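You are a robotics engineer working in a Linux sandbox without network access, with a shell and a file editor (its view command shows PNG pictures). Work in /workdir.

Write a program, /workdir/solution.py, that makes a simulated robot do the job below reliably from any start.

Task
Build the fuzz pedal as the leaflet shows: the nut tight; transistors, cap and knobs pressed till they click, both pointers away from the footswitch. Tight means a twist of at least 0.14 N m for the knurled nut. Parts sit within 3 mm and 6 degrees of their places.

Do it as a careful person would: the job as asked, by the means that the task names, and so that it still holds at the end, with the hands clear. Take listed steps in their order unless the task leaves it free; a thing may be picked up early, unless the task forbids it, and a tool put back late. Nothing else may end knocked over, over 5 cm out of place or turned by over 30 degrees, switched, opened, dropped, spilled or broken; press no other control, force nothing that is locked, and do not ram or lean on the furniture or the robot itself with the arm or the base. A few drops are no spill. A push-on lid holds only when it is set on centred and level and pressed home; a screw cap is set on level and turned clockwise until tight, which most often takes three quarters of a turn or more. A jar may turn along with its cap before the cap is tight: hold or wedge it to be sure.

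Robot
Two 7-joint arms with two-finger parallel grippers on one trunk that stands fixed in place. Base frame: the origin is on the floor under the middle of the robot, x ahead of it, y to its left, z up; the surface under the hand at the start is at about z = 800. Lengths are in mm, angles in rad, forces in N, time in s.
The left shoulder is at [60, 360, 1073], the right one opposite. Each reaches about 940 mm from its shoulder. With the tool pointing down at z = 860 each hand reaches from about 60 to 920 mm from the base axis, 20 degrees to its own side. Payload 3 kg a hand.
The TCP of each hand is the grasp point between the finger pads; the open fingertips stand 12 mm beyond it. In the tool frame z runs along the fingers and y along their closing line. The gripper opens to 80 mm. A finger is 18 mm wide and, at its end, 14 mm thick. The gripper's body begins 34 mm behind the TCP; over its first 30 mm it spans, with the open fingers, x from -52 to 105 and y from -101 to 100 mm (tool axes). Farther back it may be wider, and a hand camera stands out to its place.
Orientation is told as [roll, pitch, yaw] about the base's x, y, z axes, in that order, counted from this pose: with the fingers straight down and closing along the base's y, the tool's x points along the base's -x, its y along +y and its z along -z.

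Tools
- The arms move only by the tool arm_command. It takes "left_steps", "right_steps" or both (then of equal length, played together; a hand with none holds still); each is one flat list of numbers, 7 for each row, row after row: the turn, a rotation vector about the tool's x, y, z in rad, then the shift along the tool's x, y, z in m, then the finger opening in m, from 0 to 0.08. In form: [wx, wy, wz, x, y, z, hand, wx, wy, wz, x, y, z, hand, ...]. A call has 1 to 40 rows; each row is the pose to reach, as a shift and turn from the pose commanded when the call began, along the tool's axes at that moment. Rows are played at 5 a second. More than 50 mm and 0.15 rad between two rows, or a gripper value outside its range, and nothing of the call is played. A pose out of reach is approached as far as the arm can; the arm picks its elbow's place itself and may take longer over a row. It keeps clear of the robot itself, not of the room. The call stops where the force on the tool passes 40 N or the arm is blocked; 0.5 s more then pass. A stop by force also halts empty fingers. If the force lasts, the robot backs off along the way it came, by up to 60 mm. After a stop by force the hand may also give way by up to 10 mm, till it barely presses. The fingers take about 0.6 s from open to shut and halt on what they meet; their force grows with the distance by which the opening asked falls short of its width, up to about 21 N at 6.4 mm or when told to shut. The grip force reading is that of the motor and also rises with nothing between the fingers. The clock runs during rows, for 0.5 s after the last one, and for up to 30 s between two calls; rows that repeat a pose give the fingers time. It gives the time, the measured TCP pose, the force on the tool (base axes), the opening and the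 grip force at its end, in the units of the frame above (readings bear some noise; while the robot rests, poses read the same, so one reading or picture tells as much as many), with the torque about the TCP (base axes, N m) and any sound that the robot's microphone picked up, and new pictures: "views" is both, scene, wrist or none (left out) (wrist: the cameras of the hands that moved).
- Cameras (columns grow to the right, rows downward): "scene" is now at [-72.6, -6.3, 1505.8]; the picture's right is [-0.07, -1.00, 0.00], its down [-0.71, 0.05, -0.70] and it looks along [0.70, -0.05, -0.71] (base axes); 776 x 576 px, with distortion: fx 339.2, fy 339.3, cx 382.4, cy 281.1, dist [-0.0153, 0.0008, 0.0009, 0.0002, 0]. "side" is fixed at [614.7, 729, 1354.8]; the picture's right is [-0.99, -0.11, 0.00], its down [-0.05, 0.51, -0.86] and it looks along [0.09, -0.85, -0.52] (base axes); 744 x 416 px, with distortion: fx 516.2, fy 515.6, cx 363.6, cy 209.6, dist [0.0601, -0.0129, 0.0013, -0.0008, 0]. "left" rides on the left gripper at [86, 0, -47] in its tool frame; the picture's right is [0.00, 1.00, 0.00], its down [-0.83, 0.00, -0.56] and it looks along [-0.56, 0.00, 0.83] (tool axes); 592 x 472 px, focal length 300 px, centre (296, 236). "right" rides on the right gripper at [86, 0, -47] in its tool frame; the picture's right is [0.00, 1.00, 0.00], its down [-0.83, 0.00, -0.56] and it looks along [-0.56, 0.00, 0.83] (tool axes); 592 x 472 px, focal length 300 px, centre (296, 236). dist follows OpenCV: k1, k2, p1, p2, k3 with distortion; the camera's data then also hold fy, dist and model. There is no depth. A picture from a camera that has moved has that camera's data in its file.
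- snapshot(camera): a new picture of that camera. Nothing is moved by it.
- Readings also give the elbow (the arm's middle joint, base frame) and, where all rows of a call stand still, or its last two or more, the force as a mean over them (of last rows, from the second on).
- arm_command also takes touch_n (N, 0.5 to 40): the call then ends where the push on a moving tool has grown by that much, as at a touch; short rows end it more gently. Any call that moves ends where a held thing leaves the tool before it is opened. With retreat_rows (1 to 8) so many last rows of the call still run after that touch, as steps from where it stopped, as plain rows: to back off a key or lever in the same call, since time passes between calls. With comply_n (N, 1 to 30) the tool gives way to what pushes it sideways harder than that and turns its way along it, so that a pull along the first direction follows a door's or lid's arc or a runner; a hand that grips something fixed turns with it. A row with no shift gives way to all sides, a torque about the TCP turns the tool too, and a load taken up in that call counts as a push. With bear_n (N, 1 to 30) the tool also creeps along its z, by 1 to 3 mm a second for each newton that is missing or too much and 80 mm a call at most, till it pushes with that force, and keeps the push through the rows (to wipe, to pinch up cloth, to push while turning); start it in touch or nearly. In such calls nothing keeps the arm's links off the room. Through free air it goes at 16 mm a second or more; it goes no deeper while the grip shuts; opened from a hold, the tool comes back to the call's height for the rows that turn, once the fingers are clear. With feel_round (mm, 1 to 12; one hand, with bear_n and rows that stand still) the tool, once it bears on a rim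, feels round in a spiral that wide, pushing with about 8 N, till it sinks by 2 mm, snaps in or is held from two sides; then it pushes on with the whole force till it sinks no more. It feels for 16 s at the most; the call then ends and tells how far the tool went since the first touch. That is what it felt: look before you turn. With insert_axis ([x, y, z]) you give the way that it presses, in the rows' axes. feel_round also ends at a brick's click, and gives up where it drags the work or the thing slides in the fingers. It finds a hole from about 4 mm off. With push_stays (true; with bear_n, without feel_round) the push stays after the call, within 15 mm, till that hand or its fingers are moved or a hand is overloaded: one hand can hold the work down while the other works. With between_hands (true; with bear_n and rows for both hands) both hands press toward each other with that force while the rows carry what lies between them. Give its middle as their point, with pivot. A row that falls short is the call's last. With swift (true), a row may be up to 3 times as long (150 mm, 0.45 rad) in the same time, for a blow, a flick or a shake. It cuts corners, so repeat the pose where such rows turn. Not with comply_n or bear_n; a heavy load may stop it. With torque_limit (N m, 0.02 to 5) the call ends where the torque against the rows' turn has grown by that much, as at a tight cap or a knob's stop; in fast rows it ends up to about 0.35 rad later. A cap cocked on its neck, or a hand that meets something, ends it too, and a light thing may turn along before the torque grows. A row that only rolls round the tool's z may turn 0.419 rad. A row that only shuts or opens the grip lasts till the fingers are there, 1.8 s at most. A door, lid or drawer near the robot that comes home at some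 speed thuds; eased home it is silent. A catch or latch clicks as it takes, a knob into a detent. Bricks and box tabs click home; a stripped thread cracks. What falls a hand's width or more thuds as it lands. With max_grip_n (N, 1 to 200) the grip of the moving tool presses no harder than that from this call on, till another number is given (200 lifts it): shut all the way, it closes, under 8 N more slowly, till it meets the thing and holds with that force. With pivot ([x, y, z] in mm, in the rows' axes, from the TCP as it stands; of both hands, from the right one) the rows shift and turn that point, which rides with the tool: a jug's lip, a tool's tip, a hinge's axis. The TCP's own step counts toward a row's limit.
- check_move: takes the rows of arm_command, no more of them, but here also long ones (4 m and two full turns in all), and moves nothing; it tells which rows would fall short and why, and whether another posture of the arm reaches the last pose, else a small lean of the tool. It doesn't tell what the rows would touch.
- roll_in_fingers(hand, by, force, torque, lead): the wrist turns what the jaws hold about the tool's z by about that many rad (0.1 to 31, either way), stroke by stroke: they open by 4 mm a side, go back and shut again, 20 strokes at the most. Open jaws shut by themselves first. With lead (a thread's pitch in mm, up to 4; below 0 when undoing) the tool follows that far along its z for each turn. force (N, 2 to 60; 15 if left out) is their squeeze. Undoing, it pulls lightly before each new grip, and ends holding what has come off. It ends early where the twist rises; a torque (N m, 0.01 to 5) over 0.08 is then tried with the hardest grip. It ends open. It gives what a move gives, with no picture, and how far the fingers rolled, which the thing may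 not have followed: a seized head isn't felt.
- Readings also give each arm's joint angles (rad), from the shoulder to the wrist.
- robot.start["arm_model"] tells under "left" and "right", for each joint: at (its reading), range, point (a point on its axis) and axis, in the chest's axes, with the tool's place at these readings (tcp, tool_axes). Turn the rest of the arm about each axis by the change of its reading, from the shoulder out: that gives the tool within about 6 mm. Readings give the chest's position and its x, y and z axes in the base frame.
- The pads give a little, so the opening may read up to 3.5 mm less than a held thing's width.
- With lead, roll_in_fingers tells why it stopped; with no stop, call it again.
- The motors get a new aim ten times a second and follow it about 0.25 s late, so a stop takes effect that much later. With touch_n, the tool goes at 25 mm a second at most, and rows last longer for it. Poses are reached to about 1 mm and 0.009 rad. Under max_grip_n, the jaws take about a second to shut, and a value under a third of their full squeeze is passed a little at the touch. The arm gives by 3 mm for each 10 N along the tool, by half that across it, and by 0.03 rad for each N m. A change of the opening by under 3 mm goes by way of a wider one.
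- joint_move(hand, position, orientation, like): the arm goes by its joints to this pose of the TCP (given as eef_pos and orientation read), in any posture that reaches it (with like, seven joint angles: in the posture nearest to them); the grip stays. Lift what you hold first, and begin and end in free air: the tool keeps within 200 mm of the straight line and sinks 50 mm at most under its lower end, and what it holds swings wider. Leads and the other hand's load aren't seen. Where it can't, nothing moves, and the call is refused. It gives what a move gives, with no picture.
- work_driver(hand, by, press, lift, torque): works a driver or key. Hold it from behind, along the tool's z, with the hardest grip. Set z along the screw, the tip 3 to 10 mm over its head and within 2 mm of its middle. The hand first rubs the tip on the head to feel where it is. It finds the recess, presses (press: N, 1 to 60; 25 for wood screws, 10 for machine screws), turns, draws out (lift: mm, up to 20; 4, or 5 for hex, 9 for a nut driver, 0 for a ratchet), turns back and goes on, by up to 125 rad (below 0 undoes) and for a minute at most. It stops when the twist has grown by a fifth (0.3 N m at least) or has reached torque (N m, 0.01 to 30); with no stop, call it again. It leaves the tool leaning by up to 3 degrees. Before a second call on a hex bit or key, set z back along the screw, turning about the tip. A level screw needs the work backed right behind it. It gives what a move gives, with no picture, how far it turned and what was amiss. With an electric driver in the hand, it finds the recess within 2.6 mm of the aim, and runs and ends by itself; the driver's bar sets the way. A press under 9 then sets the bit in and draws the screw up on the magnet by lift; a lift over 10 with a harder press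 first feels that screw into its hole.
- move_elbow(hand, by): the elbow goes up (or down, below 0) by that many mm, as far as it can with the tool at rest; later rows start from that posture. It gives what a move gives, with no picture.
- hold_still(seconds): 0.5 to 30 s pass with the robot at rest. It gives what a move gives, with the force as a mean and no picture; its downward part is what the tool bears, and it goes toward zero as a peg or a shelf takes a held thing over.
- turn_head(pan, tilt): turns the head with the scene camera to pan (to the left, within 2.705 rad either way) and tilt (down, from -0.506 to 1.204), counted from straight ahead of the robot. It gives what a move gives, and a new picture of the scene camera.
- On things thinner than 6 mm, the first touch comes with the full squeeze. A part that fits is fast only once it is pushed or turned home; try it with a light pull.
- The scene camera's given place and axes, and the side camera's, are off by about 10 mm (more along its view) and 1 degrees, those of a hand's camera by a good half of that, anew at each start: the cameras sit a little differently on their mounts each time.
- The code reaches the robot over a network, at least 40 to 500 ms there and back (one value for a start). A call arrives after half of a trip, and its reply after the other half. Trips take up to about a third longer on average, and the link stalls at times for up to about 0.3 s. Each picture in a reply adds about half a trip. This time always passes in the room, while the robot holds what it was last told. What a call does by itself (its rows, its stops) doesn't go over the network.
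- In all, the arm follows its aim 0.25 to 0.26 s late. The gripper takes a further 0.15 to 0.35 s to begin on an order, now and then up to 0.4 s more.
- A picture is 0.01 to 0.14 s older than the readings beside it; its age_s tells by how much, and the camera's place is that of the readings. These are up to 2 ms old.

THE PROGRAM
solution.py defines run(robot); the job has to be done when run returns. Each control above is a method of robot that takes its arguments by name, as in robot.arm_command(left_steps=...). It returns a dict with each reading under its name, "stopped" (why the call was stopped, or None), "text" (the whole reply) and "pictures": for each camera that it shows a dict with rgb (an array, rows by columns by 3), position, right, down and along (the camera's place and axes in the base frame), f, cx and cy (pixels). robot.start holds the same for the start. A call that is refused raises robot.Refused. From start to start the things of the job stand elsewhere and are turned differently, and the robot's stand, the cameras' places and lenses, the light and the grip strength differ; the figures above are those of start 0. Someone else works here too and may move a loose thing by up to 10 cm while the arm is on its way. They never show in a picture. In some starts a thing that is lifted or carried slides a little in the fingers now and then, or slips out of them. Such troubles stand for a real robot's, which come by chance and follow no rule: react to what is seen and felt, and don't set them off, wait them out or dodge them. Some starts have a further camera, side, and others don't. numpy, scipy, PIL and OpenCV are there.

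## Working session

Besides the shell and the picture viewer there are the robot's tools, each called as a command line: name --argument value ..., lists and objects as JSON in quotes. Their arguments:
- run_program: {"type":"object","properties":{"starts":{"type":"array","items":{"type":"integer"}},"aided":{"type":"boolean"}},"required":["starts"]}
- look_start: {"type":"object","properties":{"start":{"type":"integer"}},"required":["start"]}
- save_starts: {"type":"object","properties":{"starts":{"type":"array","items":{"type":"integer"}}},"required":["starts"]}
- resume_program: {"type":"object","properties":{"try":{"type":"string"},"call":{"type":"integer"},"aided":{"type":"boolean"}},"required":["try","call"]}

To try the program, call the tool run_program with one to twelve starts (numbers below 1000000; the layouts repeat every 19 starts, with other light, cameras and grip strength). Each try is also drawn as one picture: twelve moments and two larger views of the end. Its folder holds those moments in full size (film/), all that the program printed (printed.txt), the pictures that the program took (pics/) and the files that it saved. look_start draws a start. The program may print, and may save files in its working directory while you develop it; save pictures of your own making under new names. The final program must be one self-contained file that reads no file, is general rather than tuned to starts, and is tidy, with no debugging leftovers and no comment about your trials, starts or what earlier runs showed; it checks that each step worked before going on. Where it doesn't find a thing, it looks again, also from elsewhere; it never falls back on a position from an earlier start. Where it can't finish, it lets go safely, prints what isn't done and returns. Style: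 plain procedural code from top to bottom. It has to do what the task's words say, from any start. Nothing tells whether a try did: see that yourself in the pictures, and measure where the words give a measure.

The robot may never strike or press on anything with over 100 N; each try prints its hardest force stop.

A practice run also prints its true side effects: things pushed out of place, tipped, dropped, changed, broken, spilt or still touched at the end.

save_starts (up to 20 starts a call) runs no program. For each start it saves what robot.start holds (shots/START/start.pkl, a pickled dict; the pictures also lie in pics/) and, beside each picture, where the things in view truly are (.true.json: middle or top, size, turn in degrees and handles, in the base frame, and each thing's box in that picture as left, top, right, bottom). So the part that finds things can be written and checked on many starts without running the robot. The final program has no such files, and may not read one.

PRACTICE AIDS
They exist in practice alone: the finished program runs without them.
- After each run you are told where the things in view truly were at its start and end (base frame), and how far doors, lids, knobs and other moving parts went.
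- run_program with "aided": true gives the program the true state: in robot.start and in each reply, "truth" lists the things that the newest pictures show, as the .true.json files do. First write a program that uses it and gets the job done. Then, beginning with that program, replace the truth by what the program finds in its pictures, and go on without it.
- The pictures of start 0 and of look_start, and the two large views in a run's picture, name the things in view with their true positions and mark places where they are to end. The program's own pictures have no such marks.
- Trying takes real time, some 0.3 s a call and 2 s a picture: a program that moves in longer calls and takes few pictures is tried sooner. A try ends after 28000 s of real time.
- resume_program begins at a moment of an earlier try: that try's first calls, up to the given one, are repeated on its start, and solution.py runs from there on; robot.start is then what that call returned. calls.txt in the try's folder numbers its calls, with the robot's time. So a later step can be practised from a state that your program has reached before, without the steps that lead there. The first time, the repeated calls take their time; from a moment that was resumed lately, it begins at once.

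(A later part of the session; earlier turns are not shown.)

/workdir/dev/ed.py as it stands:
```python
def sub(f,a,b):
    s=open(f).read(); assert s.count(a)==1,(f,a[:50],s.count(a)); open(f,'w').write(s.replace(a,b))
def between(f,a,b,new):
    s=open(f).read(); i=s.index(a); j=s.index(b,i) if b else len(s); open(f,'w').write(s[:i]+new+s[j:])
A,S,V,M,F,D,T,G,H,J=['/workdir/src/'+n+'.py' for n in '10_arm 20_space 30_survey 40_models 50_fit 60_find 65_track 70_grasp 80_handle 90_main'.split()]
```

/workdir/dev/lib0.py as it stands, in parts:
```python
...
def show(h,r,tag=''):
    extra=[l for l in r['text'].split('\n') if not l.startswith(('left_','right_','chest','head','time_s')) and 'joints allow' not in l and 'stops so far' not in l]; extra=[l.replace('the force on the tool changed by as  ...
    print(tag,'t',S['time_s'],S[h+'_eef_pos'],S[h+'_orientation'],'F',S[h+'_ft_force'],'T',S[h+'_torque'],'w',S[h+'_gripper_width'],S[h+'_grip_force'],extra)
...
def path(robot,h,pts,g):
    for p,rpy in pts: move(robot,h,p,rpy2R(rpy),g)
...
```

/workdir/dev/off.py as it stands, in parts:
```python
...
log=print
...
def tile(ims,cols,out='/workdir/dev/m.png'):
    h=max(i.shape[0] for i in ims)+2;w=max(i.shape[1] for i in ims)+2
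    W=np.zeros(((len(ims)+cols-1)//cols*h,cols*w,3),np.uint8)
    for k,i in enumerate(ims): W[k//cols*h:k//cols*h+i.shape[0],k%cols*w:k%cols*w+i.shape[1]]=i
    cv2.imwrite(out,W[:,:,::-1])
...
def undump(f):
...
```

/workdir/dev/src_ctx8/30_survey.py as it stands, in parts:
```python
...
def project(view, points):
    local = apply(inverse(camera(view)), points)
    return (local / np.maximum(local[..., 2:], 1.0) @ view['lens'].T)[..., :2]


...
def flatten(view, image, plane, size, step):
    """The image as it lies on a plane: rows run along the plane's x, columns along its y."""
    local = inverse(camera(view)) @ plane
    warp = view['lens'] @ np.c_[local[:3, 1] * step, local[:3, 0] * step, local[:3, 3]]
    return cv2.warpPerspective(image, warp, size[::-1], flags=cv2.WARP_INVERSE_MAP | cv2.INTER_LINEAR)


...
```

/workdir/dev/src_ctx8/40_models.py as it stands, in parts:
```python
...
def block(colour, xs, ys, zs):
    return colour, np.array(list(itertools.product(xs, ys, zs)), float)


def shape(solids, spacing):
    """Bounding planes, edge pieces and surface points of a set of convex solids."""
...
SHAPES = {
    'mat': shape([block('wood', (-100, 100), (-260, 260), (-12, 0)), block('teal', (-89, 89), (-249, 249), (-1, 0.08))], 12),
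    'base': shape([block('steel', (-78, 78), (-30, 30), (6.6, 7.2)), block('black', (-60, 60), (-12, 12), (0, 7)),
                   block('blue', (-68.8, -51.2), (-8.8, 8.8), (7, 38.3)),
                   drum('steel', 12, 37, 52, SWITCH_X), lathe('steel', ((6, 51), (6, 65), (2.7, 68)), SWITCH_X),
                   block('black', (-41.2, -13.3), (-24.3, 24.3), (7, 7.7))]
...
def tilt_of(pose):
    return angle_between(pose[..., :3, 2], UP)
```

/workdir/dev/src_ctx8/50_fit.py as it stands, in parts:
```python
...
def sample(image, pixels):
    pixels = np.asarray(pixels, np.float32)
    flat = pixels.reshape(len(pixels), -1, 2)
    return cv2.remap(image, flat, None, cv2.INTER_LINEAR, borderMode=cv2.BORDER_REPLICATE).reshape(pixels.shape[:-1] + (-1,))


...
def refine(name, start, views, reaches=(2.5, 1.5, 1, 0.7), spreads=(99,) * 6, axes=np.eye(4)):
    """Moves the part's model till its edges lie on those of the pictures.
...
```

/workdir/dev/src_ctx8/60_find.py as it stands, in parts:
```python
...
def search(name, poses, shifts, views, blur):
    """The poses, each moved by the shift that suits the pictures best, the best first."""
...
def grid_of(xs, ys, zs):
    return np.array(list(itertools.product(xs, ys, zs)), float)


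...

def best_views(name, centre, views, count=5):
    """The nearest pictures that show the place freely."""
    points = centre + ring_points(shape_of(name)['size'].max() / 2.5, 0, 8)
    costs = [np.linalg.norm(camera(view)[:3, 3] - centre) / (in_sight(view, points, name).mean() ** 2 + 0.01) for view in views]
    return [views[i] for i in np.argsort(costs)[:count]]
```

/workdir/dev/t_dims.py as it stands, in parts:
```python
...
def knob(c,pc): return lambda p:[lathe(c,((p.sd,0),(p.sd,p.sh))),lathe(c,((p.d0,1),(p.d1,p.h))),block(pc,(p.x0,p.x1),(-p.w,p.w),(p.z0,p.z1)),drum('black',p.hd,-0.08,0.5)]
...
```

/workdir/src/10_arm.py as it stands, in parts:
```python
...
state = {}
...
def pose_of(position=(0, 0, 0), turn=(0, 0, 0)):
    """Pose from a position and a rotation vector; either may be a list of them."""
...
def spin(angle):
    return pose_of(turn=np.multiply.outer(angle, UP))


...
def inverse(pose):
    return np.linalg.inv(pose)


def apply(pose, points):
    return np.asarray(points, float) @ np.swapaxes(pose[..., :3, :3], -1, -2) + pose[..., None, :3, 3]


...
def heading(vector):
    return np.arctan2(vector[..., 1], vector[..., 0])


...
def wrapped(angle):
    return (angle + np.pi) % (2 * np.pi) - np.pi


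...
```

```bash
cd /workdir; cat > dev/t_ptr.py <<'E'
exec(open('/workdir/dev/off.py').read())
np.set_printoptions(precision=1,suppress=True,linewidth=200)
def pointer_turn(pose, view, show=None):
    step=0.2
    top = flatten(view, view['rgb'], pose @ pose_of((-4, -8, 16.8)), (90, 80), step).astype(np.float32)
    if show is not None: show.append(cv2.resize(top.astype(np.uint8),None,fx=1.4,fy=1.4))
    return top
def line_fit(pose,views,show):
    out=[]
    for v in views:
        top=pointer_turn(pose,v,show if v is views[0] else None)
        xs=-4+0.2*np.arange(90); ys=-8+0.2*np.arange(80)
        grey=np.log(top+8).sum(2)
        ridge=cv2.GaussianBlur(grey,(0,0),2)-cv2.GaussianBlur(grey,(0,0),7)
        out.append(ridge)
    return out
ims=[]; E=[]
for run in sorted(glob.glob('runs/03[46]*')):
  L=open(run+'/log.txt').read().split('\n')
  for f in sorted(glob.glob(run+'/d*knob.pkl')):
    k=int(os.path.basename(f)[1:4]); kind=os.path.basename(f).split('_')[1]
    if kind=='over': continue
    i=[j for j,l in enumerate(L) if f'dump {k} ' in l][0]; m=re.search(r'y(-?[\d.]+) t(\d+)$',L[i-1])
    if not m or int(m[2])>5: continue
    d=undump(f); name,pose=d['name'],d['pose']; true=float(m[1])+90
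    if tilt_of(pose)>0.2: continue
    SHAPES['pointer']=shape([block('black',(1,11),(-0.8,0.8),(16.7,16.9))],0.5)
    state['parts'][name]=pose
    p=refine('pointer',pose,d['views'],(2,1.2,0.8,0.7),(99,99,0.01,1e-4,1e-4,9),pose)
    e=lambda P: np.degrees(wrapped(heading(P[:3,0])-np.radians(true)))
    line_fit(pose,d['views'],ims if kind=='held' else None)
    E.append((kind,name[0],e(pose),e(p),*(inverse(pose)@apply(p,[(6,0,16.8)])[0].tolist().__add__([1]))[:2]))
for kind in ('locate','held','inspect'):
    A=np.array([x[2:] for x in E if x[0]==kind]); print(kind,''.join(x[1] for x in E if x[0]==kind)); print(A.T)
tile(ims,8)
E
OMP_NUM_THREADS=1 python3 dev/t_ptr.py
```

```text
locate cbcbcbbcbccbcbcbcb
[[ 0.1 -1.1 -2.1 -0.2  1.1  0.3  1.2 -0.1 -0.8  0.7  2.  -0.6 -0.8 -0.1 -0.2 -0.2  0.   0.5]
 [-0.4 -0.5  1.1 -0.2 -1.2  1.3 -0.3 -0.5 -0.6  1.  -0.2 -0.6  1.   0.4  0.1 -0.5 -0.  -0.1]
 [ 5.6  5.6  6.1  5.8  6.   5.7  5.6  6.2  5.8  6.2  6.   6.   6.1  5.7  6.   5.9  5.7  5.9]
 [ 0.  -0.  -0.1  0.   0.   0.   0.   0.  -0.   0.1  0.1 -0.  -0.  -0.   0.   0.  -0.   0. ]]
held ccbcbcbcbcbcbcbcb
[[-0.4 -0.1  0.4  1.9  0.4 10.7  3.3  0.3  5.6  2.1 -0.7  3.3 -0.2  0.6 -1.9  8.   2.4]
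 [-1.5 -2.6  4.   2.4  0.3 12.7  5.2 -1.9 -1.4  0.1  1.1  0.5  0.9  1.5  4.8  3.8  9.8]
 [ 6.3  6.1  5.9  6.   5.8  6.3  5.8  6.6  6.4  6.   5.8  6.6  5.8  6.3  5.9  5.2  5.9]
 [-0.   0.  -0.1  0.  -0.  -0.1 -0.1 -0.  -0.   0.   0.  -0.  -0.  -0.   0.1  0.1 -0.1]]
inspect cbcbccbcbbcbcbcbccbb
[[-3.8 -0.  -0.6 -1.4 -0.8 -0.9  1.   0.2 -0.2 -0.1 -0.4  1.  -0.5  0.2  1.1  0.5 -1.4 -1.  -2.6 -2. ]
 [-2.7 -0.1 -0.5 -1.1 -0.4 -0.2  0.2  0.3 -0.8 -0.4 -0.6 -0.1 -0.1 -1.1  1.5 -0.1  0.2  0.1 -1.9 -1.3]
 [ 6.2  5.9  6.1  5.9  6.3  6.3  6.   6.4  6.   6.2  6.   6.2  6.3  5.9  6.2  6.1  6.3  6.2  5.8  5.7]
 [-0.   0.  -0.  -0.  -0.  -0.   0.   0.  -0.   0.  -0.   0.  -0.   0.  -0.   0.  -0.  -0.  -0.  -0. ]]
```

View /workdir/dev/m.png

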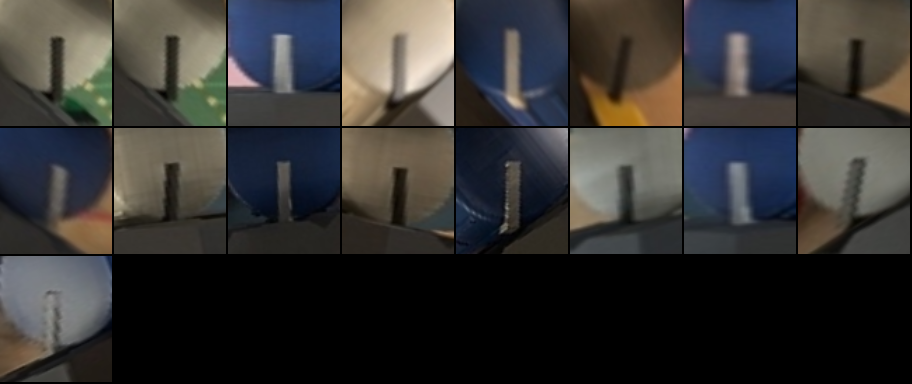

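```bash
cd /workdir; cat > /tmp/e.py <<'E'
exec(open('/workdir/dev/ed.py').read())
sub(D,"def best_views(",'''def true_to_pointer(pose, views):
    """A knob's pose, turned so that the line on its top runs as the pictures show it."""
    turns = np.arange(-0.4, 0.4, 0.005)
    strip = grid_of(np.linspace(-3.2, 3.2, 17), np.linspace(-2.2, 2.2, 23), [0])
    points = apply(pose @ pose_of((5.2, 0, 16.8)) @ spin(turns), strip)
    sharpness = 0
    for view in views:
        profiles = sample(view['rgb'].astype(np.float32), project(view, points)).reshape(len(turns), 17, 23, 3).mean(1)
        sharpness += np.sum(np.diff(profiles, axis=1) ** 2, (1, 2))
    return pose @ spin(turns[np.argmax(ndimage.gaussian_filter1d(sharpness, 6))])


def best_views(''')
sub('/workdir/dev/t_ptr.py',"p=refine('pointer',pose,d['views'],(2,1.2,0.8,0.7),(99,99,0.01,1e-4,1e-4,9),pose)","p=true_to_pointer(pose,d['views'])")
sub('/workdir/dev/t_ptr.py',"print(A.T)","print(A.T[:2])")
E
python3 /tmp/e.py; OMP_NUM_THREADS=1 python3 dev/t_ptr.py
```

```text
locate cbcbcbbcbccbcbcbcb
[[ 0.1 -1.1 -2.1 -0.2  1.1  0.3  1.2 -0.1 -0.8  0.7  2.  -0.6 -0.8 -0.1 -0.2 -0.2  0.   0.5]
 [-0.2 -0.3 -0.4 -0.2 -0.  -0.3  0.3  0.2 -0.2  0.1  0.  -0.3  0.1  0.2  0.9 -1.  -0.3  0.2]]
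held ccbcbcbcbcbcbcbcb
[[-0.4 -0.1  0.4  1.9  0.4 10.7  3.3  0.3  5.6  2.1 -0.7  3.3 -0.2  0.6 -1.9  8.   2.4]
 [-1.  -1.3  0.7  0.8  0.1 -0.2  2.7 -2.6 -0.4  0.3  1.3  0.5 -1.4  1.1  3.2 -3.2  1.3]]
inspect cbcbccbcbbcbcbcbccbb
[[-3.8 -0.  -0.6 -1.4 -0.8 -0.9  1.   0.2 -0.2 -0.1 -0.4  1.  -0.5  0.2  1.1  0.5 -1.4 -1.  -2.6 -2. ]
 [-1.2 -0.3 -0.4 -0.6 -0.2 -0.3  0.7  0.5 -0.8 -1.  -0.7 -0.1  0.1  0.2  0.2 -0.  -0.   0.4 -0.   0.3]]
```

```bash
cd /workdir; W=140 dev/A 036_start190 036_start193 036_start196 036_start198 036_start200 036_start205 036_start206 | grep -v 'knob'
```

```text
== 036_start190
603 plan battery ('right', 'rest', 5.1, 25.6, 40, 3)
656 STEP fit_part battery 1
669 locate battery [ 564.5 -155.9 820. ] tilt 0 yaw -16.9 [ 0.72 0.78 803.45] off [ 1.2 -0.3 -4.2] TRUE [564.0, -156.0, 820.0] y163.0 t0
1166 assembly 0.78 [ 1.2 1.9 -0.2] [615.9 2.4 812. ] 0.5 TRUE [614.0, 0.0, 846.0] y-91.0 t0
1166 inspect nut [-1.9 -1.8 -6.6] [-0.1 3.2 42.3] [ 0.75 0.59 223.6 ] False TRUE [554.0, 0.0, 859.0] y85.0 t0
1394 in hand [ 0.2 -0.03 0.17] [ 0. -0.5 -8.1] [0.54 0.29 0.29 0.51 0.43] 18.4 [669.7 14.8 889.6] TRUE [669.0, 15.0, 890.0] y-86.0 t0
1529 END None []
== 036_start193
455 inspect transistor 2 [-1.6 0.3 -4.2] [ 7.8 5.8 129.4] [ 0.61 0.73 146.08] False TRUE [732.0, 88.0, 837.0] y175.0 t1
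472 inspect transistor 2 [-1.9 -1.1 -3.9] [-7.5 8.8 -6.5] [ 0.62 0.72 148.96] False TRUE [732.0, 88.0, 837.0] y175.0 t1
497 plan battery ('right', 'rest', 6.6, 48.3, 60, 27)
537 heard: thud
537 DROP battery [ 757. -38. 1061.] 0.0
537 travel right stopped in row 29 (right hand): the held thing left the tool; the commanded pose is now th 288.3 [679. -70. 858.] [ 753. -4
540 STEP fit_part battery 1
615 locate battery [898. 58.5 814.1] tilt 21 yaw -0.8 [ 0.27 0.2 -236.25] off [ 4.2 -12. 1.8] TRUE [793.0, 12.0, 833.0] y-149.0 t80
660 locate battery [897.8 57.4 814.4] tilt 20 yaw 1.8 [ 0.29 0.2 -221.04] off [ 4. -13. 2.] TRUE [793.0, 12.0, 833.0] y-149.0 t80
818 plan battery ('left', 'rest', 6.2, 48.3, 63, 23)
856 STEP fit_part battery 2
883 locate battery [691.3 -89.3 820. ] tilt 0 yaw 152.6 [ 0.64 0.75 735.48] off [ 1.7 3.3 -5.1] TRUE [691.0, -90.0, 820.0] y-27.0 t0
961 inspect transistor 1 [ 1.8 -0.3 -4.1] [ 0.5 -6.4 -0.3] [ 0.59 0.7 138.54] False TRUE [732.0, 116.0, 837.0] y-78.0 t0
961 inspect transistor 2 [-1.9 -0.8 -3.7] [-3.3 10. 18.7] [ 0.65 0.74 159.82] False TRUE [732.0, 88.0, 837.0] y175.0 t1
978 STEP look_again transistor 2 1
989 inspect transistor 2 [ 1.5 -0.4 -3.9] [-5.5 -4.8 -4.6] [ 0.66 0.71 159.42] False TRUE [732.0, 88.0, 837.0] y175.0 t1
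1359 heard: thud
1360 DROP cap [635. -3. 920.] 0.1
1360 travel left stopped in row 3 (left hand): the held thing left the tool; the commanded pose is now the 131.1 [655. 100. 908.] [635. -3. 
1360 STEP fit_part cap 1
1417 plan cap ('left', 'rest', 10.5, 22, 36, 36)
1426 over cap [ 0.68 0.82 75.55] 2.2
1426 STEP fit_part cap 2
1473 plan cap ('left', 'rest', 10.4, 22, 36, 36)
1513 STEP fit_part cap 3
1547 plan cap ('left', 'rest', 5.7, 22, 36, 10)
1585 STEP fit_part cap 4
1603 locate cap [665.2 -7.8 819.2] tilt 6 yaw 10.3 [ 0.69 0.85 351.09] off [-3.8 -8.5 -5.5] TRUE [665.0, -8.0, 818.0] y1.0 t0
1654 in hand [-0.22 0.01 1.04] [-0. 6.2 -0. ] [0.79 0.8 0.31 0.73 0.35] 21.2 [656.1 99.4 900.7] TRUE [656.0, 99.0, 901.0] y-107.0 t6
1731 in hand [-0.02 0. 0.08] [ 0. -0.1 -10.5] [0.66 0.66 0.25 0.51 0.45] 18.6 [769. 115.7 890.1] TRUE [769.0, 116.0, 890.0] y-90.0 t1
1804 heard: thud
1805 travel left stopped in row 3 (left hand): the held thing left the tool; the commanded pose is now the 288.5 [769. 86. 899.] [705. 343. 
== 036_start196
445 inspect transistor 1 [-0.5 -1.6 -5.4] [ -5.2 -0.2 -47.8] [ 0.67 0.74 168.6 ] False TRUE [682.0, -36.0, 837.0] y161.0 t0
460 inspect transistor 1 [-1.5 0.7 -5.1] [ 3.6 6.8 -7.2] [ 0.71 0.76 186.43] False TRUE [682.0, -36.0, 837.0] y161.0 t0
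480 plan battery ('right', 'rest', 5.2, 25.6, 40, 0)
510 DROP battery [ 636. -217. 898.] 0.1
510 travel right stopped in row 3 (right hand): the held thing left the tool; the commanded pose is now the 440.7 [610. 144. 858.] [ 637. -2
513 STEP fit_part battery 1
568 inspect transistor 1 [-1.5 0.4 -5.1] [ 2.6 6.5 -8.7] [ 0.7 0.79 192.66] False TRUE [682.0, -36.0, 837.0] y161.0 t0
568 STEP look_again transistor 1 1
581 inspect transistor 1 [ 0.5 1.8 -4.6] [ 8.7 -1.8 -0.1] [ 0.62 0.71 150.14] False TRUE [682.0, -36.0, 837.0] y161.0 t0
581 STEP fit_part battery 2
637 grip right 48.3 52.8 30.0
640 STEP fit_part battery 3
695 grip left 48.3 52.8 29.8
697 STEP fit_part battery 4
737 plan battery ('right', 'rest', 5.2, 25.6, 40, 0)
776 STEP fit_part battery 5
825 inspect transistor 1 [ 1. 1.5 -5.3] [ 7.8 -2.2 -19.2] [ 0.61 0.75 156.9 ] False TRUE [682.0, -36.0, 837.0] y161.0 t0
825 STEP look_again transistor 1 2
837 inspect transistor 1 [ 0.9 1.4 -5.6] [ 6.6 -3.9 11.9] [ 0.66 0.76 166.43] False TRUE [682.0, -36.0, 837.0] y161.0 t0
837 STEP fit_part battery 6
1260 assembly 0.75 [-1.7 2.4 -0.5] [663.1 -48.1 812. ] 1.5 TRUE [665.0, -49.0, 846.0] y-89.0 t0
1633 in hand [ 0.17 -0.16 -0.17] [ 0. -0.8 -6.1] [0.67 0.24 0.33 0.7 0.5 ] 18.6 [718.4 -61.6 888.2] TRUE [719.0, -61.0, 889.0] y-89.0 t0
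1674 END None ['transistor 1', 'transistor 1', 'transistor 1']
== 036_start198
1383 END None []
== 036_start200
228 DROP board [ 750. -110. 898.] 0.0
228 travel right stopped in row 4 (right hand): the held thing left the tool; the commanded pose is now the 30.7 [ 748. -100. 857.] [ 750. -
228 STEP fit_part board 1
490 plan battery ('right', 'rest', 5.4, 25.6, 40, 9)
541 STEP fit_part battery 1
797 (6 pecks)
1252 assembly 0.8 [-3.7 0.1 -0.4] [710.8 -97.6 812.1] -2.6 TRUE [710.0, -98.0, 846.0] y-92.0 t0
1339 END None []
== 036_start205
490 plan battery ('right', 'rest', 8.6, 25.6, 45, 36)
528 STEP fit_part battery 1
548 locate battery [690.7 159. 820. ] tilt 0 yaw -137.7 [ 0.66 0.76 742.54] off [-0.8 -1. -6.3] TRUE [691.0, 159.0, 820.0] y43.0 t0
907 assembly 0.8 [-1.1 4.3 -0.4] [715. 53.8 812. ] 4.8 TRUE [716.0, 53.0, 846.0] y-87.0 t0
920 plan cap ('left', 'rest', 5.7, 22, 36, 8)
961 STEP fit_part cap 1
1364 END None []
== 036_start206
522 plan battery ('right', 'rest', 6.2, 25.6, 35, 18)
574 STEP fit_part battery 1
765 assembly 0.66 [ 0. 0.5 -2.2] [715.6 -49.3 810.7] 0.9 TRUE [716.0, -50.0, 846.0] y-90.0 t0
898 STEP tighten_nut nut 1
1038 assembly 0.83 [3. 1.5 0.2] [718.3 -47.3 810.7] 2.6 TRUE [717.0, -48.0, 846.0] y-88.0 t0
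1038 STEP tighten_nut nut 2
1248 in hand [-0.08 0.04 0.3 ] [-0. 1.3 -7.7] [0.63 0.66 0.4 0.56 0.57] 18.2 [771.5 -29.5 888. ] TRUE [771.0, -29.0, 889.0] y-87.0 t1
```

```bash
cd /workdir; W=150 dev/L 036_start190 'elbow\|grip\|over\|down' | sed -n '/^1166/,/^1353/p' | head -14; echo; W=150 dev/L 036_start206 'elbow\|grip\|over\|down' | sed -n '/^7[3-6]. /,/^1110/p' | grep -v 'None \[' | head -34; echo; W=150 dev/L 036_start205 'elbow\|grip\|over\|down' | grep roll | tail -4;  W=150 dev/L 036_start200 'elbow\|grip\|over\|down' | sed -n '/^1211/,/^1252/p'
```

```text
1166 assembly 0.78 [ 1.2 1.9 -0.2] [615.9 2.4 812. ] 0.5 TRUE [614.0, 0.0, 846.0] y-91.0 t0
1166 inspect nut [-1.9 -1.8 -6.6] [-0.1 3.2 42.3] [ 0.75 0.59 223.6 ] False TRUE [554.0, 0.0, 859.0] y85.0 t0
1166 STEP look_again nut 0
1179 assembly 0.75 [-0.1 0. -0.1] [615.9 0.4 812. ] -1.5 TRUE [614.0, 0.0, 846.0] y-91.0 t0
1179 inspect nut [-1.8 -0. -6.4] [ 0.9 2.1 -5.1] [ 0.75 0.59 231.67] True TRUE [554.0, 0.0, 859.0] y85.0 t0
1179 STEP fit_part cap 0
1202 locate cap [491. 107. 806.4] tilt 0 yaw -1.1 [ 0.83 0.69 310.05] off [-0. -0.1 2.7] TRUE [491.0, 107.0, 806.0] y45.0 t0
1202 plan cap ('left', 'seat', 0.2, 22, 36, 1)
1238 in hand [0.11 0.04 0.31] [-0. -0.7 -0. ] [0.63 0.63 0.31 0.46 0.42] 21.0 [555.6 0.8 901.8] TRUE [556.0, 1.0, 902.0] y-6.0 t0
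1244 lowered stopped in row 4 (TOUCH [0.33 0.15 6.43] TRUE [556.0, 0.0, 886.0] y-6.0 t1
1248 peck stopped in row 6 (TOUCH [ 0.33 -0.25 6.33] TRUE [557.0, 0.0, 886.0] y-5.0 t1
1252 peck stopped in row 9 (TOUCH [-0.89 -0.22 4.33] TRUE [555.0, 0.0, 884.0] y-5.0 t1
1255 peck stopped in row 4 (TOUCH [1.52 0.07 6.33] TRUE [558.0, 0.0, 886.0] y-6.0 t1
1259 peck stopped in row 6 (TOUCH [0.32 1.57 6.43] TRUE [556.0, 2.0, 886.0] y-6.0 t1

739 lowered stopped in row 20 TOUCH [ 0.09 -0.53 -0.13] TRUE [716.0, -50.0, 837.0] y-90.0 t0
765 assembly 0.66 [ 0. 0.5 -2.2] [715.6 -49.3 810.7] 0.9 TRUE [716.0, -50.0, 846.0] y-90.0 t0
765 STEP fit_part nut 0
789 locate nut [797.8 265.5 804.2] tilt 0 yaw -24.3 [ 0.84 0.67 383.63] off [ 0.1 -0. -0.6] TRUE [798.0, 266.0, 805.0] y-144.0 t0
789 plan nut ('left', 'seat', 0.5, 21.5, 36, 0)
818 in hand [0.22 0.32 0.02] [ 0. -0.9 -0. ] [0.75 0.53 0.38 0.81 0.61] 21.1 [655.8 -50.8 883.7] TRUE [656.0, -51.0, 884.0] y-173.0 t0
825 lowered stopped in row 7 (TOUCH [-0.09 0.38 0.46] TRUE [656.0, -49.0, 865.0] y-173.0 t0
851 assembly 0.82 [-0.2 0.2 0.4] [715.4 -49.1 810.7] 0.7 TRUE [716.0, -50.0, 846.0] y-90.0 t0
851 inspect nut [-0.2 0.5 0.3] [ 0.2 0. -56.3] [ 0.76 0.54 251.35] True TRUE [656.0, -49.0, 865.0] y-172.0 t0
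851 STEP tighten_nut nut 0
898 assembly 0.84 [-0.5 1.2 0.4] [715. -48.4 810.7] 2.7 TRUE [715.0, -49.0, 846.0] y-90.0 t0
898 inspect nut [ 0.2 0.3 -0.3] [ 0.4 -0.4 -57.1] [ 0.78 0.46 221.09] True TRUE [655.0, -50.0, 864.0] y-50.0 t0
898 STEP tighten_nut nut 1
1038 assembly 0.83 [3. 1.5 0.2] [718.3 -47.3 810.7] 2.6 TRUE [717.0, -48.0, 846.0] y-88.0 t0
1038 inspect nut [-1.7 -0.5 -4.5] [ 1. 0.5 -64.5] [ 0.75 0.47 210.37] True TRUE [657.0, -50.0, 860.0] y-50.0 t0
1038 STEP tighten_nut nut 2
1084 roll 4.2 0.08 stopped in row 21 TORQUE [657.8 -48.9 867. ] 1.042 [-0.08, 0.0, 0.05] [-0.3, -0.1, 0.8] 21.4
1099 roll 0.9 0.155 stopped in row 5 (TORQUE [658.4 -49.7 868.2] -2.522 [-0.01, -0.06, -0.08] [-0.4, 0.0, 0.1] 20.4
1115 assembly 0.82 [ 1.2 -0. 0.1] [719.8 -47.9 810.7] 2.3 TRUE [718.0, -48.0, 846.0] y-88.0 t0
1115 inspect nut [-1.7 -0.3 -6. ] [ -0. -0.2 -76.4] [ 0.78 0.47 221.31] True TRUE [658.0, -50.0, 859.0] y-177.0 t0
1115 STEP fit_part cap 0
1131 locate cap [592.7 -11.5 805.4] tilt 2 yaw 1.1 [ 0.84 0.74 338.84] off [ 0.1 -0.1 2.4] TRUE [593.0, -11.0, 806.0] y90.0 t0
1131 plan cap ('right', 'seat', 0.4, 22, 36, 1)
1158 in hand [-0.27 -0.13 0.8 ] [ 0. 0.3 -0. ] [0.52 0.79 0.36 0.66 0.45] 20.8 [660.7 -49.6 899.7] TRUE [661.0, -50.0, 901.0] y43.0 t2
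1166 lowered stopped in row 13 TOUCH [-1.21 -0.33 -0.04] TRUE [659.0, -49.0, 880.0] y44.0 t2
1169 heard: snap
1169 pressed stopped in row 11 TOUCH [-1.29 -0.44 -1.26]
1183 assembly 0.82 [0.2 0.7 0.1] [719.8 -47.1 810.7] 1.3 TRUE [718.0, -47.0, 846.0] y-89.0 t0
1183 inspect cap [-2.2 -0.6 0. ] [ 1.6 0.4 -48.1] [ 0.7 0.72 293.63] True TRUE [658.0, -48.0, 878.0] y43.0 t0
1183 STEP fit_part cream knob 0
1208 locate cream knob [645.4 184.1 819.9] tilt 0 yaw 127.0 [ 0.79 0.82 506.85] off [ 0.6 -0.2 -0.7] TRUE [646.0, 184.0, 820.0] y37.0 t0
1208 plan cream knob ('right', 'seat', 0.5, 19.8, 34, 6)
1248 in hand [-0.08 0.04 0.3 ] [-0. 1.3 -7.7] [0.63 0.66 0.4 0.56 0.57] 18.2 [771.5 -29.5 888. ] TRUE [771.0, -29.0, 889.0] y-87.0 t1
1256 heard: snap

847 roll 4.2 0.08 None [655. 50. 868.7] -2.569 [-0.04, 0.02, 0.01] [-5.9, 1.8, 5.6] 20.8
863 roll 4.2 0.08 None [656.3 49.6 868.3] -2.569 [0.05, -0.05, 0.01] [1.0, -0.6, 2.9] 21.1
878 roll 4.2 0.08 stopped in row 21 TORQUE [656.5 49.3 868.7] -2.477 [0.02, 0.0, 0.02] [2.1, -0.9, 0.5] 21.0
896 roll 0.9 0.185 stopped in row 21 TORQUE [656.2 49.8 869. ] 0.581 [0.0, 0.07, 0.07] [0.4, -0.5, -0.4] 20.6
1211 assembly 0.8 [-0.1 -0.1 -0.5] [714.3 -97.8 812.1] -3.0 TRUE [714.0, -98.0, 846.0] y-93.0 t0
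1211 plan cream knob ('right', 'seat', 0.3, 19.8, 34, 2)
1232 in hand [ 0.1 -0.15 0.29] [ 0. -1.2 -4.2] [0.67 0.28 0.33 0.55 0.55] 18.2 [767.8 -85.9 888.7] TRUE [768.0, -86.0, 889.0] y-91.0 t0
1238 lowered None [-0.53 0.38 -0.58] TRUE [768.0, -85.0, 865.0] y-95.0 t1
1241 heard: snap
1241 pressed stopped in row 11 TOUCH [ 0.16 0.84 -1.48]
1252 assembly 0.8 [-3.7 0.1 -0.4] [710.8 -97.6 812.1] -2.6 TRUE [710.0, -98.0, 846.0] y-92.0 t0
```

```bash
cd /workdir; W=150 dev/L 036_start196 'elbow\|inspect\|assembly' | sed -n '/^513/,/^776/p' | grep 'locate\|plan\|down\|grip'; ls runs/036_start196 | grep -i battery | tr '\n' ' '; for r in 190 193 196 198 200 205 206 208; do echo -n "$r: "; grep -h 'roll.*TORQUE' runs/036_start$r/log.txt | sed 's/  */ /g' | awk '{printf "%s/%s/row%s ",$3,substr($4,1,5),$8}'; echo; done
```

```text
549 locate battery [ 629.7 -229.9 820. ] tilt 0 yaw 88.3 [ 0.61 0.74 645.85] off [ 0.3 -0.2 -0. ] TRUE [629.0, -230.0, 820.0] y-92.0 t0
601 locate battery [ 629.6 -229.8 820. ] tilt 0 yaw 88.1 [ 0.62 0.75 674.74] off [-0.1 0.1 0. ] TRUE [629.0, -230.0, 820.0] y-92.0 t0
619 plan battery ('right', 'seat', 4.7, 48.3, 70, 5)
634 down None 0.5
637 grip right 48.3 52.8 30.0
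655 locate battery [ 629.4 -229.1 820. ] tilt 0 yaw 88.4 [ 0.65 0.75 755.14] off [-0.2 0.7 -0. ] TRUE [630.0, -229.0, 820.0] y-92.0 t0
670 plan battery ('left', 'seat', 5.0, 48.3, 67, 6)
692 down None 1.34
695 grip left 48.3 52.8 29.8
722 locate battery [ 629.9 -228.2 820. ] tilt 0 yaw 87.9 [ 0.65 0.75 747.04] off [ 0.4 0.9 -0. ] TRUE [630.0, -228.0, 820.0] y-92.0 t0
737 plan battery ('right', 'rest', 5.2, 25.6, 40, 0)
756 down None 1.6
760 grip right 25.6 25.8 29.9
762 set down battery [-39.85 197.6 -0.16 0. ] 1.3 0
d017_locate_battery.pkl d018_over_battery.pkl d019_search_battery.pkl d020_locate_battery.pkl d023_locate_battery.pkl d025_over_battery.pkl d026_locate_battery.pkl d028_over_battery.pkl d029_locate_battery.pkl d031_over_battery.pkl d032_locate_battery.pkl d035_locate_battery.pkl d037_over_battery.pkl d038_held_battery.pkl d039_inspect_battery.pkl 190: 4.2/0.08/row21 0.9/0.185/row6 
193: 4.2/0.08/row21 0.9/0.185/row12 
196: 4.2/0.08/row21 0.9/0.185/row13 
198: 4.2/0.08/row21 0.9/0.185/row7 
200: 4.2/0.08/row21 0.9/0.185/row7 
205: 4.2/0.08/row21 0.9/0.185/row21 
206: 4.2/0.08/row21 0.9/0.155/row5 
208: 4.2/0.08/row21 0.9/0.185/row7 
```

```bash
cd /workdir; W=150 dev/L 036_start190 'elbow\|grip\|over\|down' | sed -n '/^1259/,/^1353/p' | head -20; W=150 dev/L 036_start206 'elbow\|over\|down' | sed -n '/^851 STEP/,/^1038/p' | head -12;  grep -h 'locate base' runs/036*/log.txt | sed 's/np.float64//g; s/  */ /g' | cut -c1-120; for r in runs/036*; do grep assembly $r/log.txt | sed 's/np.float64//g; s/  */ /g' | awk '{split($0,a,/[][]/); split(a[2],b," "); printf "%s ",b[3]}'; echo; done
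```

```text
1259 peck stopped in row 6 (TOUCH [0.32 1.57 6.43] TRUE [556.0, 2.0, 886.0] y-6.0 t1
1264 peck stopped in row 13 TOUCH [-1.48 -0.43 -0.27] TRUE [555.0, 0.0, 880.0] y-6.0 t1
1266 pressed stopped in row 8 (TOUCH [-1.35 -0.42 -0.27]
1296 assembly 0.76 [ 0. -0. 0.1] [615.9 -0.4 812. ] -0.5 TRUE [614.0, 0.0, 846.0] y-91.0 t0
1296 inspect cap [-1.3 0.6 0.2] [ 1. -0.3 -46.9] [ 0.81 0.78 355.11] True TRUE [554.0, 0.0, 880.0] y-5.0 t0
1296 STEP press_home cap 0
1296 press ('cap',) right (array([[0. , 0.77]]), 1.5864804207907308e-08)
1314 heard: snap
1314 pressed stopped in row 23 TOUCH [-0.06 -0.59 -4.11] [-0.7, 0.6, 0.8]
1329 assembly 0.75 [0.2 0. 0.1] [616. -0.7 812. ] -0.4 TRUE [614.0, 0.0, 846.0] y-91.0 t0
1329 inspect cap [-0.7 0.3 -0.2] [ -1.2 0.7 -53.2] [ 0.82 0.73 332.97] True TRUE [555.0, 0.0, 880.0] y-5.0 t0
1329 STEP fit_part cream knob 0
1353 locate cream knob [728.8 248.1 808.5] tilt 0 yaw 39.9 [ 0.66 0.71 351.77] off [ 0.2 0.2 -0. ] TRUE [729.0, 248.0, 808.0] y-48.0 t0
851 STEP tighten_nut nut 0
869 grip right 21.5 20.9 29.8
874 roll 4.2 0.08 None [655.4 -49.4 867.1] 1.115 [-0.03, 0.02, 0.01] [-1.6, 0.7, 4.6] 20.9
898 assembly 0.84 [-0.5 1.2 0.4] [715. -48.4 810.7] 2.7 TRUE [715.0, -49.0, 846.0] y-90.0 t0
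898 inspect nut [ 0.2 0.3 -0.3] [ 0.4 -0.4 -57.1] [ 0.78 0.46 221.09] True TRUE [655.0, -50.0, 864.0] y-50.0 t0
898 STEP tighten_nut nut 1
913 grip right 21.5 20.9 28.6
919 roll 4.2 0.08 None [655.5 -49.6 866.7] 1.157 [-0.03, 0.04, 0.08] [-1.3, -0.7, 2.8] 20.9
932 grip right 21.5 21.2 29.2
937 roll 4.2 0.08 None [655.5 -49.7 868.1] 1.19 [-0.04, 0.06, 0.0] [-1.2, -1.0, 4.1] 21.2
950 grip right 21.5 20.7 29.7
955 roll 4.2 0.08 None [655.6 -50.5 867.5] 1.194 [-0.01, 0.04, 0.0] [1.1, -0.8, 3.1] 20.7
190 locate base [615. -0.1 846. ] tilt 0 yaw -0.0 [ 0.73 0.93 4485.32] off [-0.2 -0.8 -0. ] TRUE [615.0, 0.0, 846.0] y-9
156 locate base [764.9 -50.2 846. ] tilt 0 yaw 0.0 [ 0.76 0.91 4228.11] off [ 0. 0.1 -0. ] TRUE [765.0, -50.0, 846.0] y-
154 locate base [715.4 100.2 846.1] tilt 0 yaw 0.3 [ 0.64 0.91 3850.09] off [0.1 0.1 0. ] TRUE [715.0, 100.0, 846.0] y-9
167 locate base [764.9 0.2 846. ] tilt 0 yaw -0.0 [ 0.67 0.92 4120.3 ] off [-0.1 0.7 0. ] TRUE [765.0, 0.0, 846.0] y-90.
154 locate base [664.9 -50.5 846. ] tilt 0 yaw -0.2 [ 0.7 0.91 4071.82] off [-0.2 0.4 0. ] TRUE [665.0, -50.0, 846.0] y-
186 locate base [ 714.7 -100. 846. ] tilt 0 yaw 0.1 [ 0.76 0.92 4318.15] off [ 0.2 0.1 -0. ] TRUE [715.0, -100.0, 846.0]
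153 locate base [ 715.6 -100.4 846. ] tilt 0 yaw 0.1 [ 0.7 0.91 4097.43] off [ 0.2 -0.3 0. ] TRUE [715.0, -100.0, 846.0]
169 locate base [715.2 -50.1 846. ] tilt 0 yaw -0.1 [ 0.7 0.91 4107.88] off [-0. -0. -0.] TRUE [715.0, -50.0, 846.0] y-9
175 locate base [714.8 49.6 846. ] tilt 0 yaw -0.1 [ 0.71 0.92 4363.46] off [-0.1 -0.5 0. ] TRUE [715.0, 50.0, 846.0] y-
146 locate base [715.3 49.4 846. ] tilt 0 yaw -0.1 [ 0.66 0.91 4089.04] off [-0.1 -0.4 0. ] TRUE [715.0, 50.0, 846.0] y-
185 locate base [714.9 -50. 844.7] tilt 0 yaw 0.1 [ 0.78 0.91 4374.06] off [ 0.1 0. -1.3] TRUE [715.0, -50.0, 846.0] y-9
147 locate base [765.5 -0. 846. ] tilt 0 yaw -0.0 [ 0.71 0.91 4313.97] off [ 0.3 -0.2 0. ] TRUE [765.0, 0.0, 846.0] y-90
-0.1 -0.1 -0.4 -0.3 0. 0. 0. 0.1 -0.2 -0.1 0.1 0.1 -0.2 -0.1 
-0.3 0.1 -0.2 -0.1 -0.2 0.1 -0.1 -0. 0. -0.2 -0.1 -0.1 
0.3 0. 0.2 0.2 0.2 0.3 0.3 0.6 0.5 0.5 0.1 0.3 0.5 0.4 0.3 0.5 0.4 0.4 0.6 0.4 0.5 0.6 
-0.1 -0.2 -1. 0.1 -0. -0. 0.1 0.2 0.1 -0.1 -0.2 -0.5 -0.6 -0.8 -0.6 -0.6 -0.4 -0.8 -0.5 -0.7 
-0.8 -0.7 -0.8 -0.7 -0.6 -0.6 -0.6 -0.5 -0.5 -0.5 -0.6 -0.9 -0.8 -0.9 -0.3 -0.7 -0.5 -0.7 -0.5 -0.7 -0.7 -0.8 -0.8 
-0.1 -0.2 -0.6 -0.1 -0.2 -0.1 -0.4 -0.2 -0.3 -0.2 -0.1 
-0.7 -0.6 -0.5 -0.5 -0.5 -0.5 -0.5 -0.1 -0.7 -0.5 -0.4 -0.5 -0.4 -0.5 
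-0.1 -0.2 -0.3 -0.3 -0.6 
-0.5 -0.3 -0.5 -0.2 -0.3 -0.5 -0.7 -0.6 -0.3 -0.4 -0.2 
-0.7 -0.5 -0.7 -0.4 -0.9 -0.6 -0.6 -0.7 -0.4 -0.5 -0.4 -0.3 -0.5 -0.8 -0.5 
0.2 0.1 0.4 0.3 0.2 0.1 -2.2 0.4 0.4 0.2 0.1 0.1 0.1 0. 0.3 0.3 
-0.6 -0.6 -0.6 -0.4 0.3 0.2 -0.4 1.3 -0.1 -0.2 -0.1 0.3 -0.2 -0.2 0.2 -0.1 -0.2 
```

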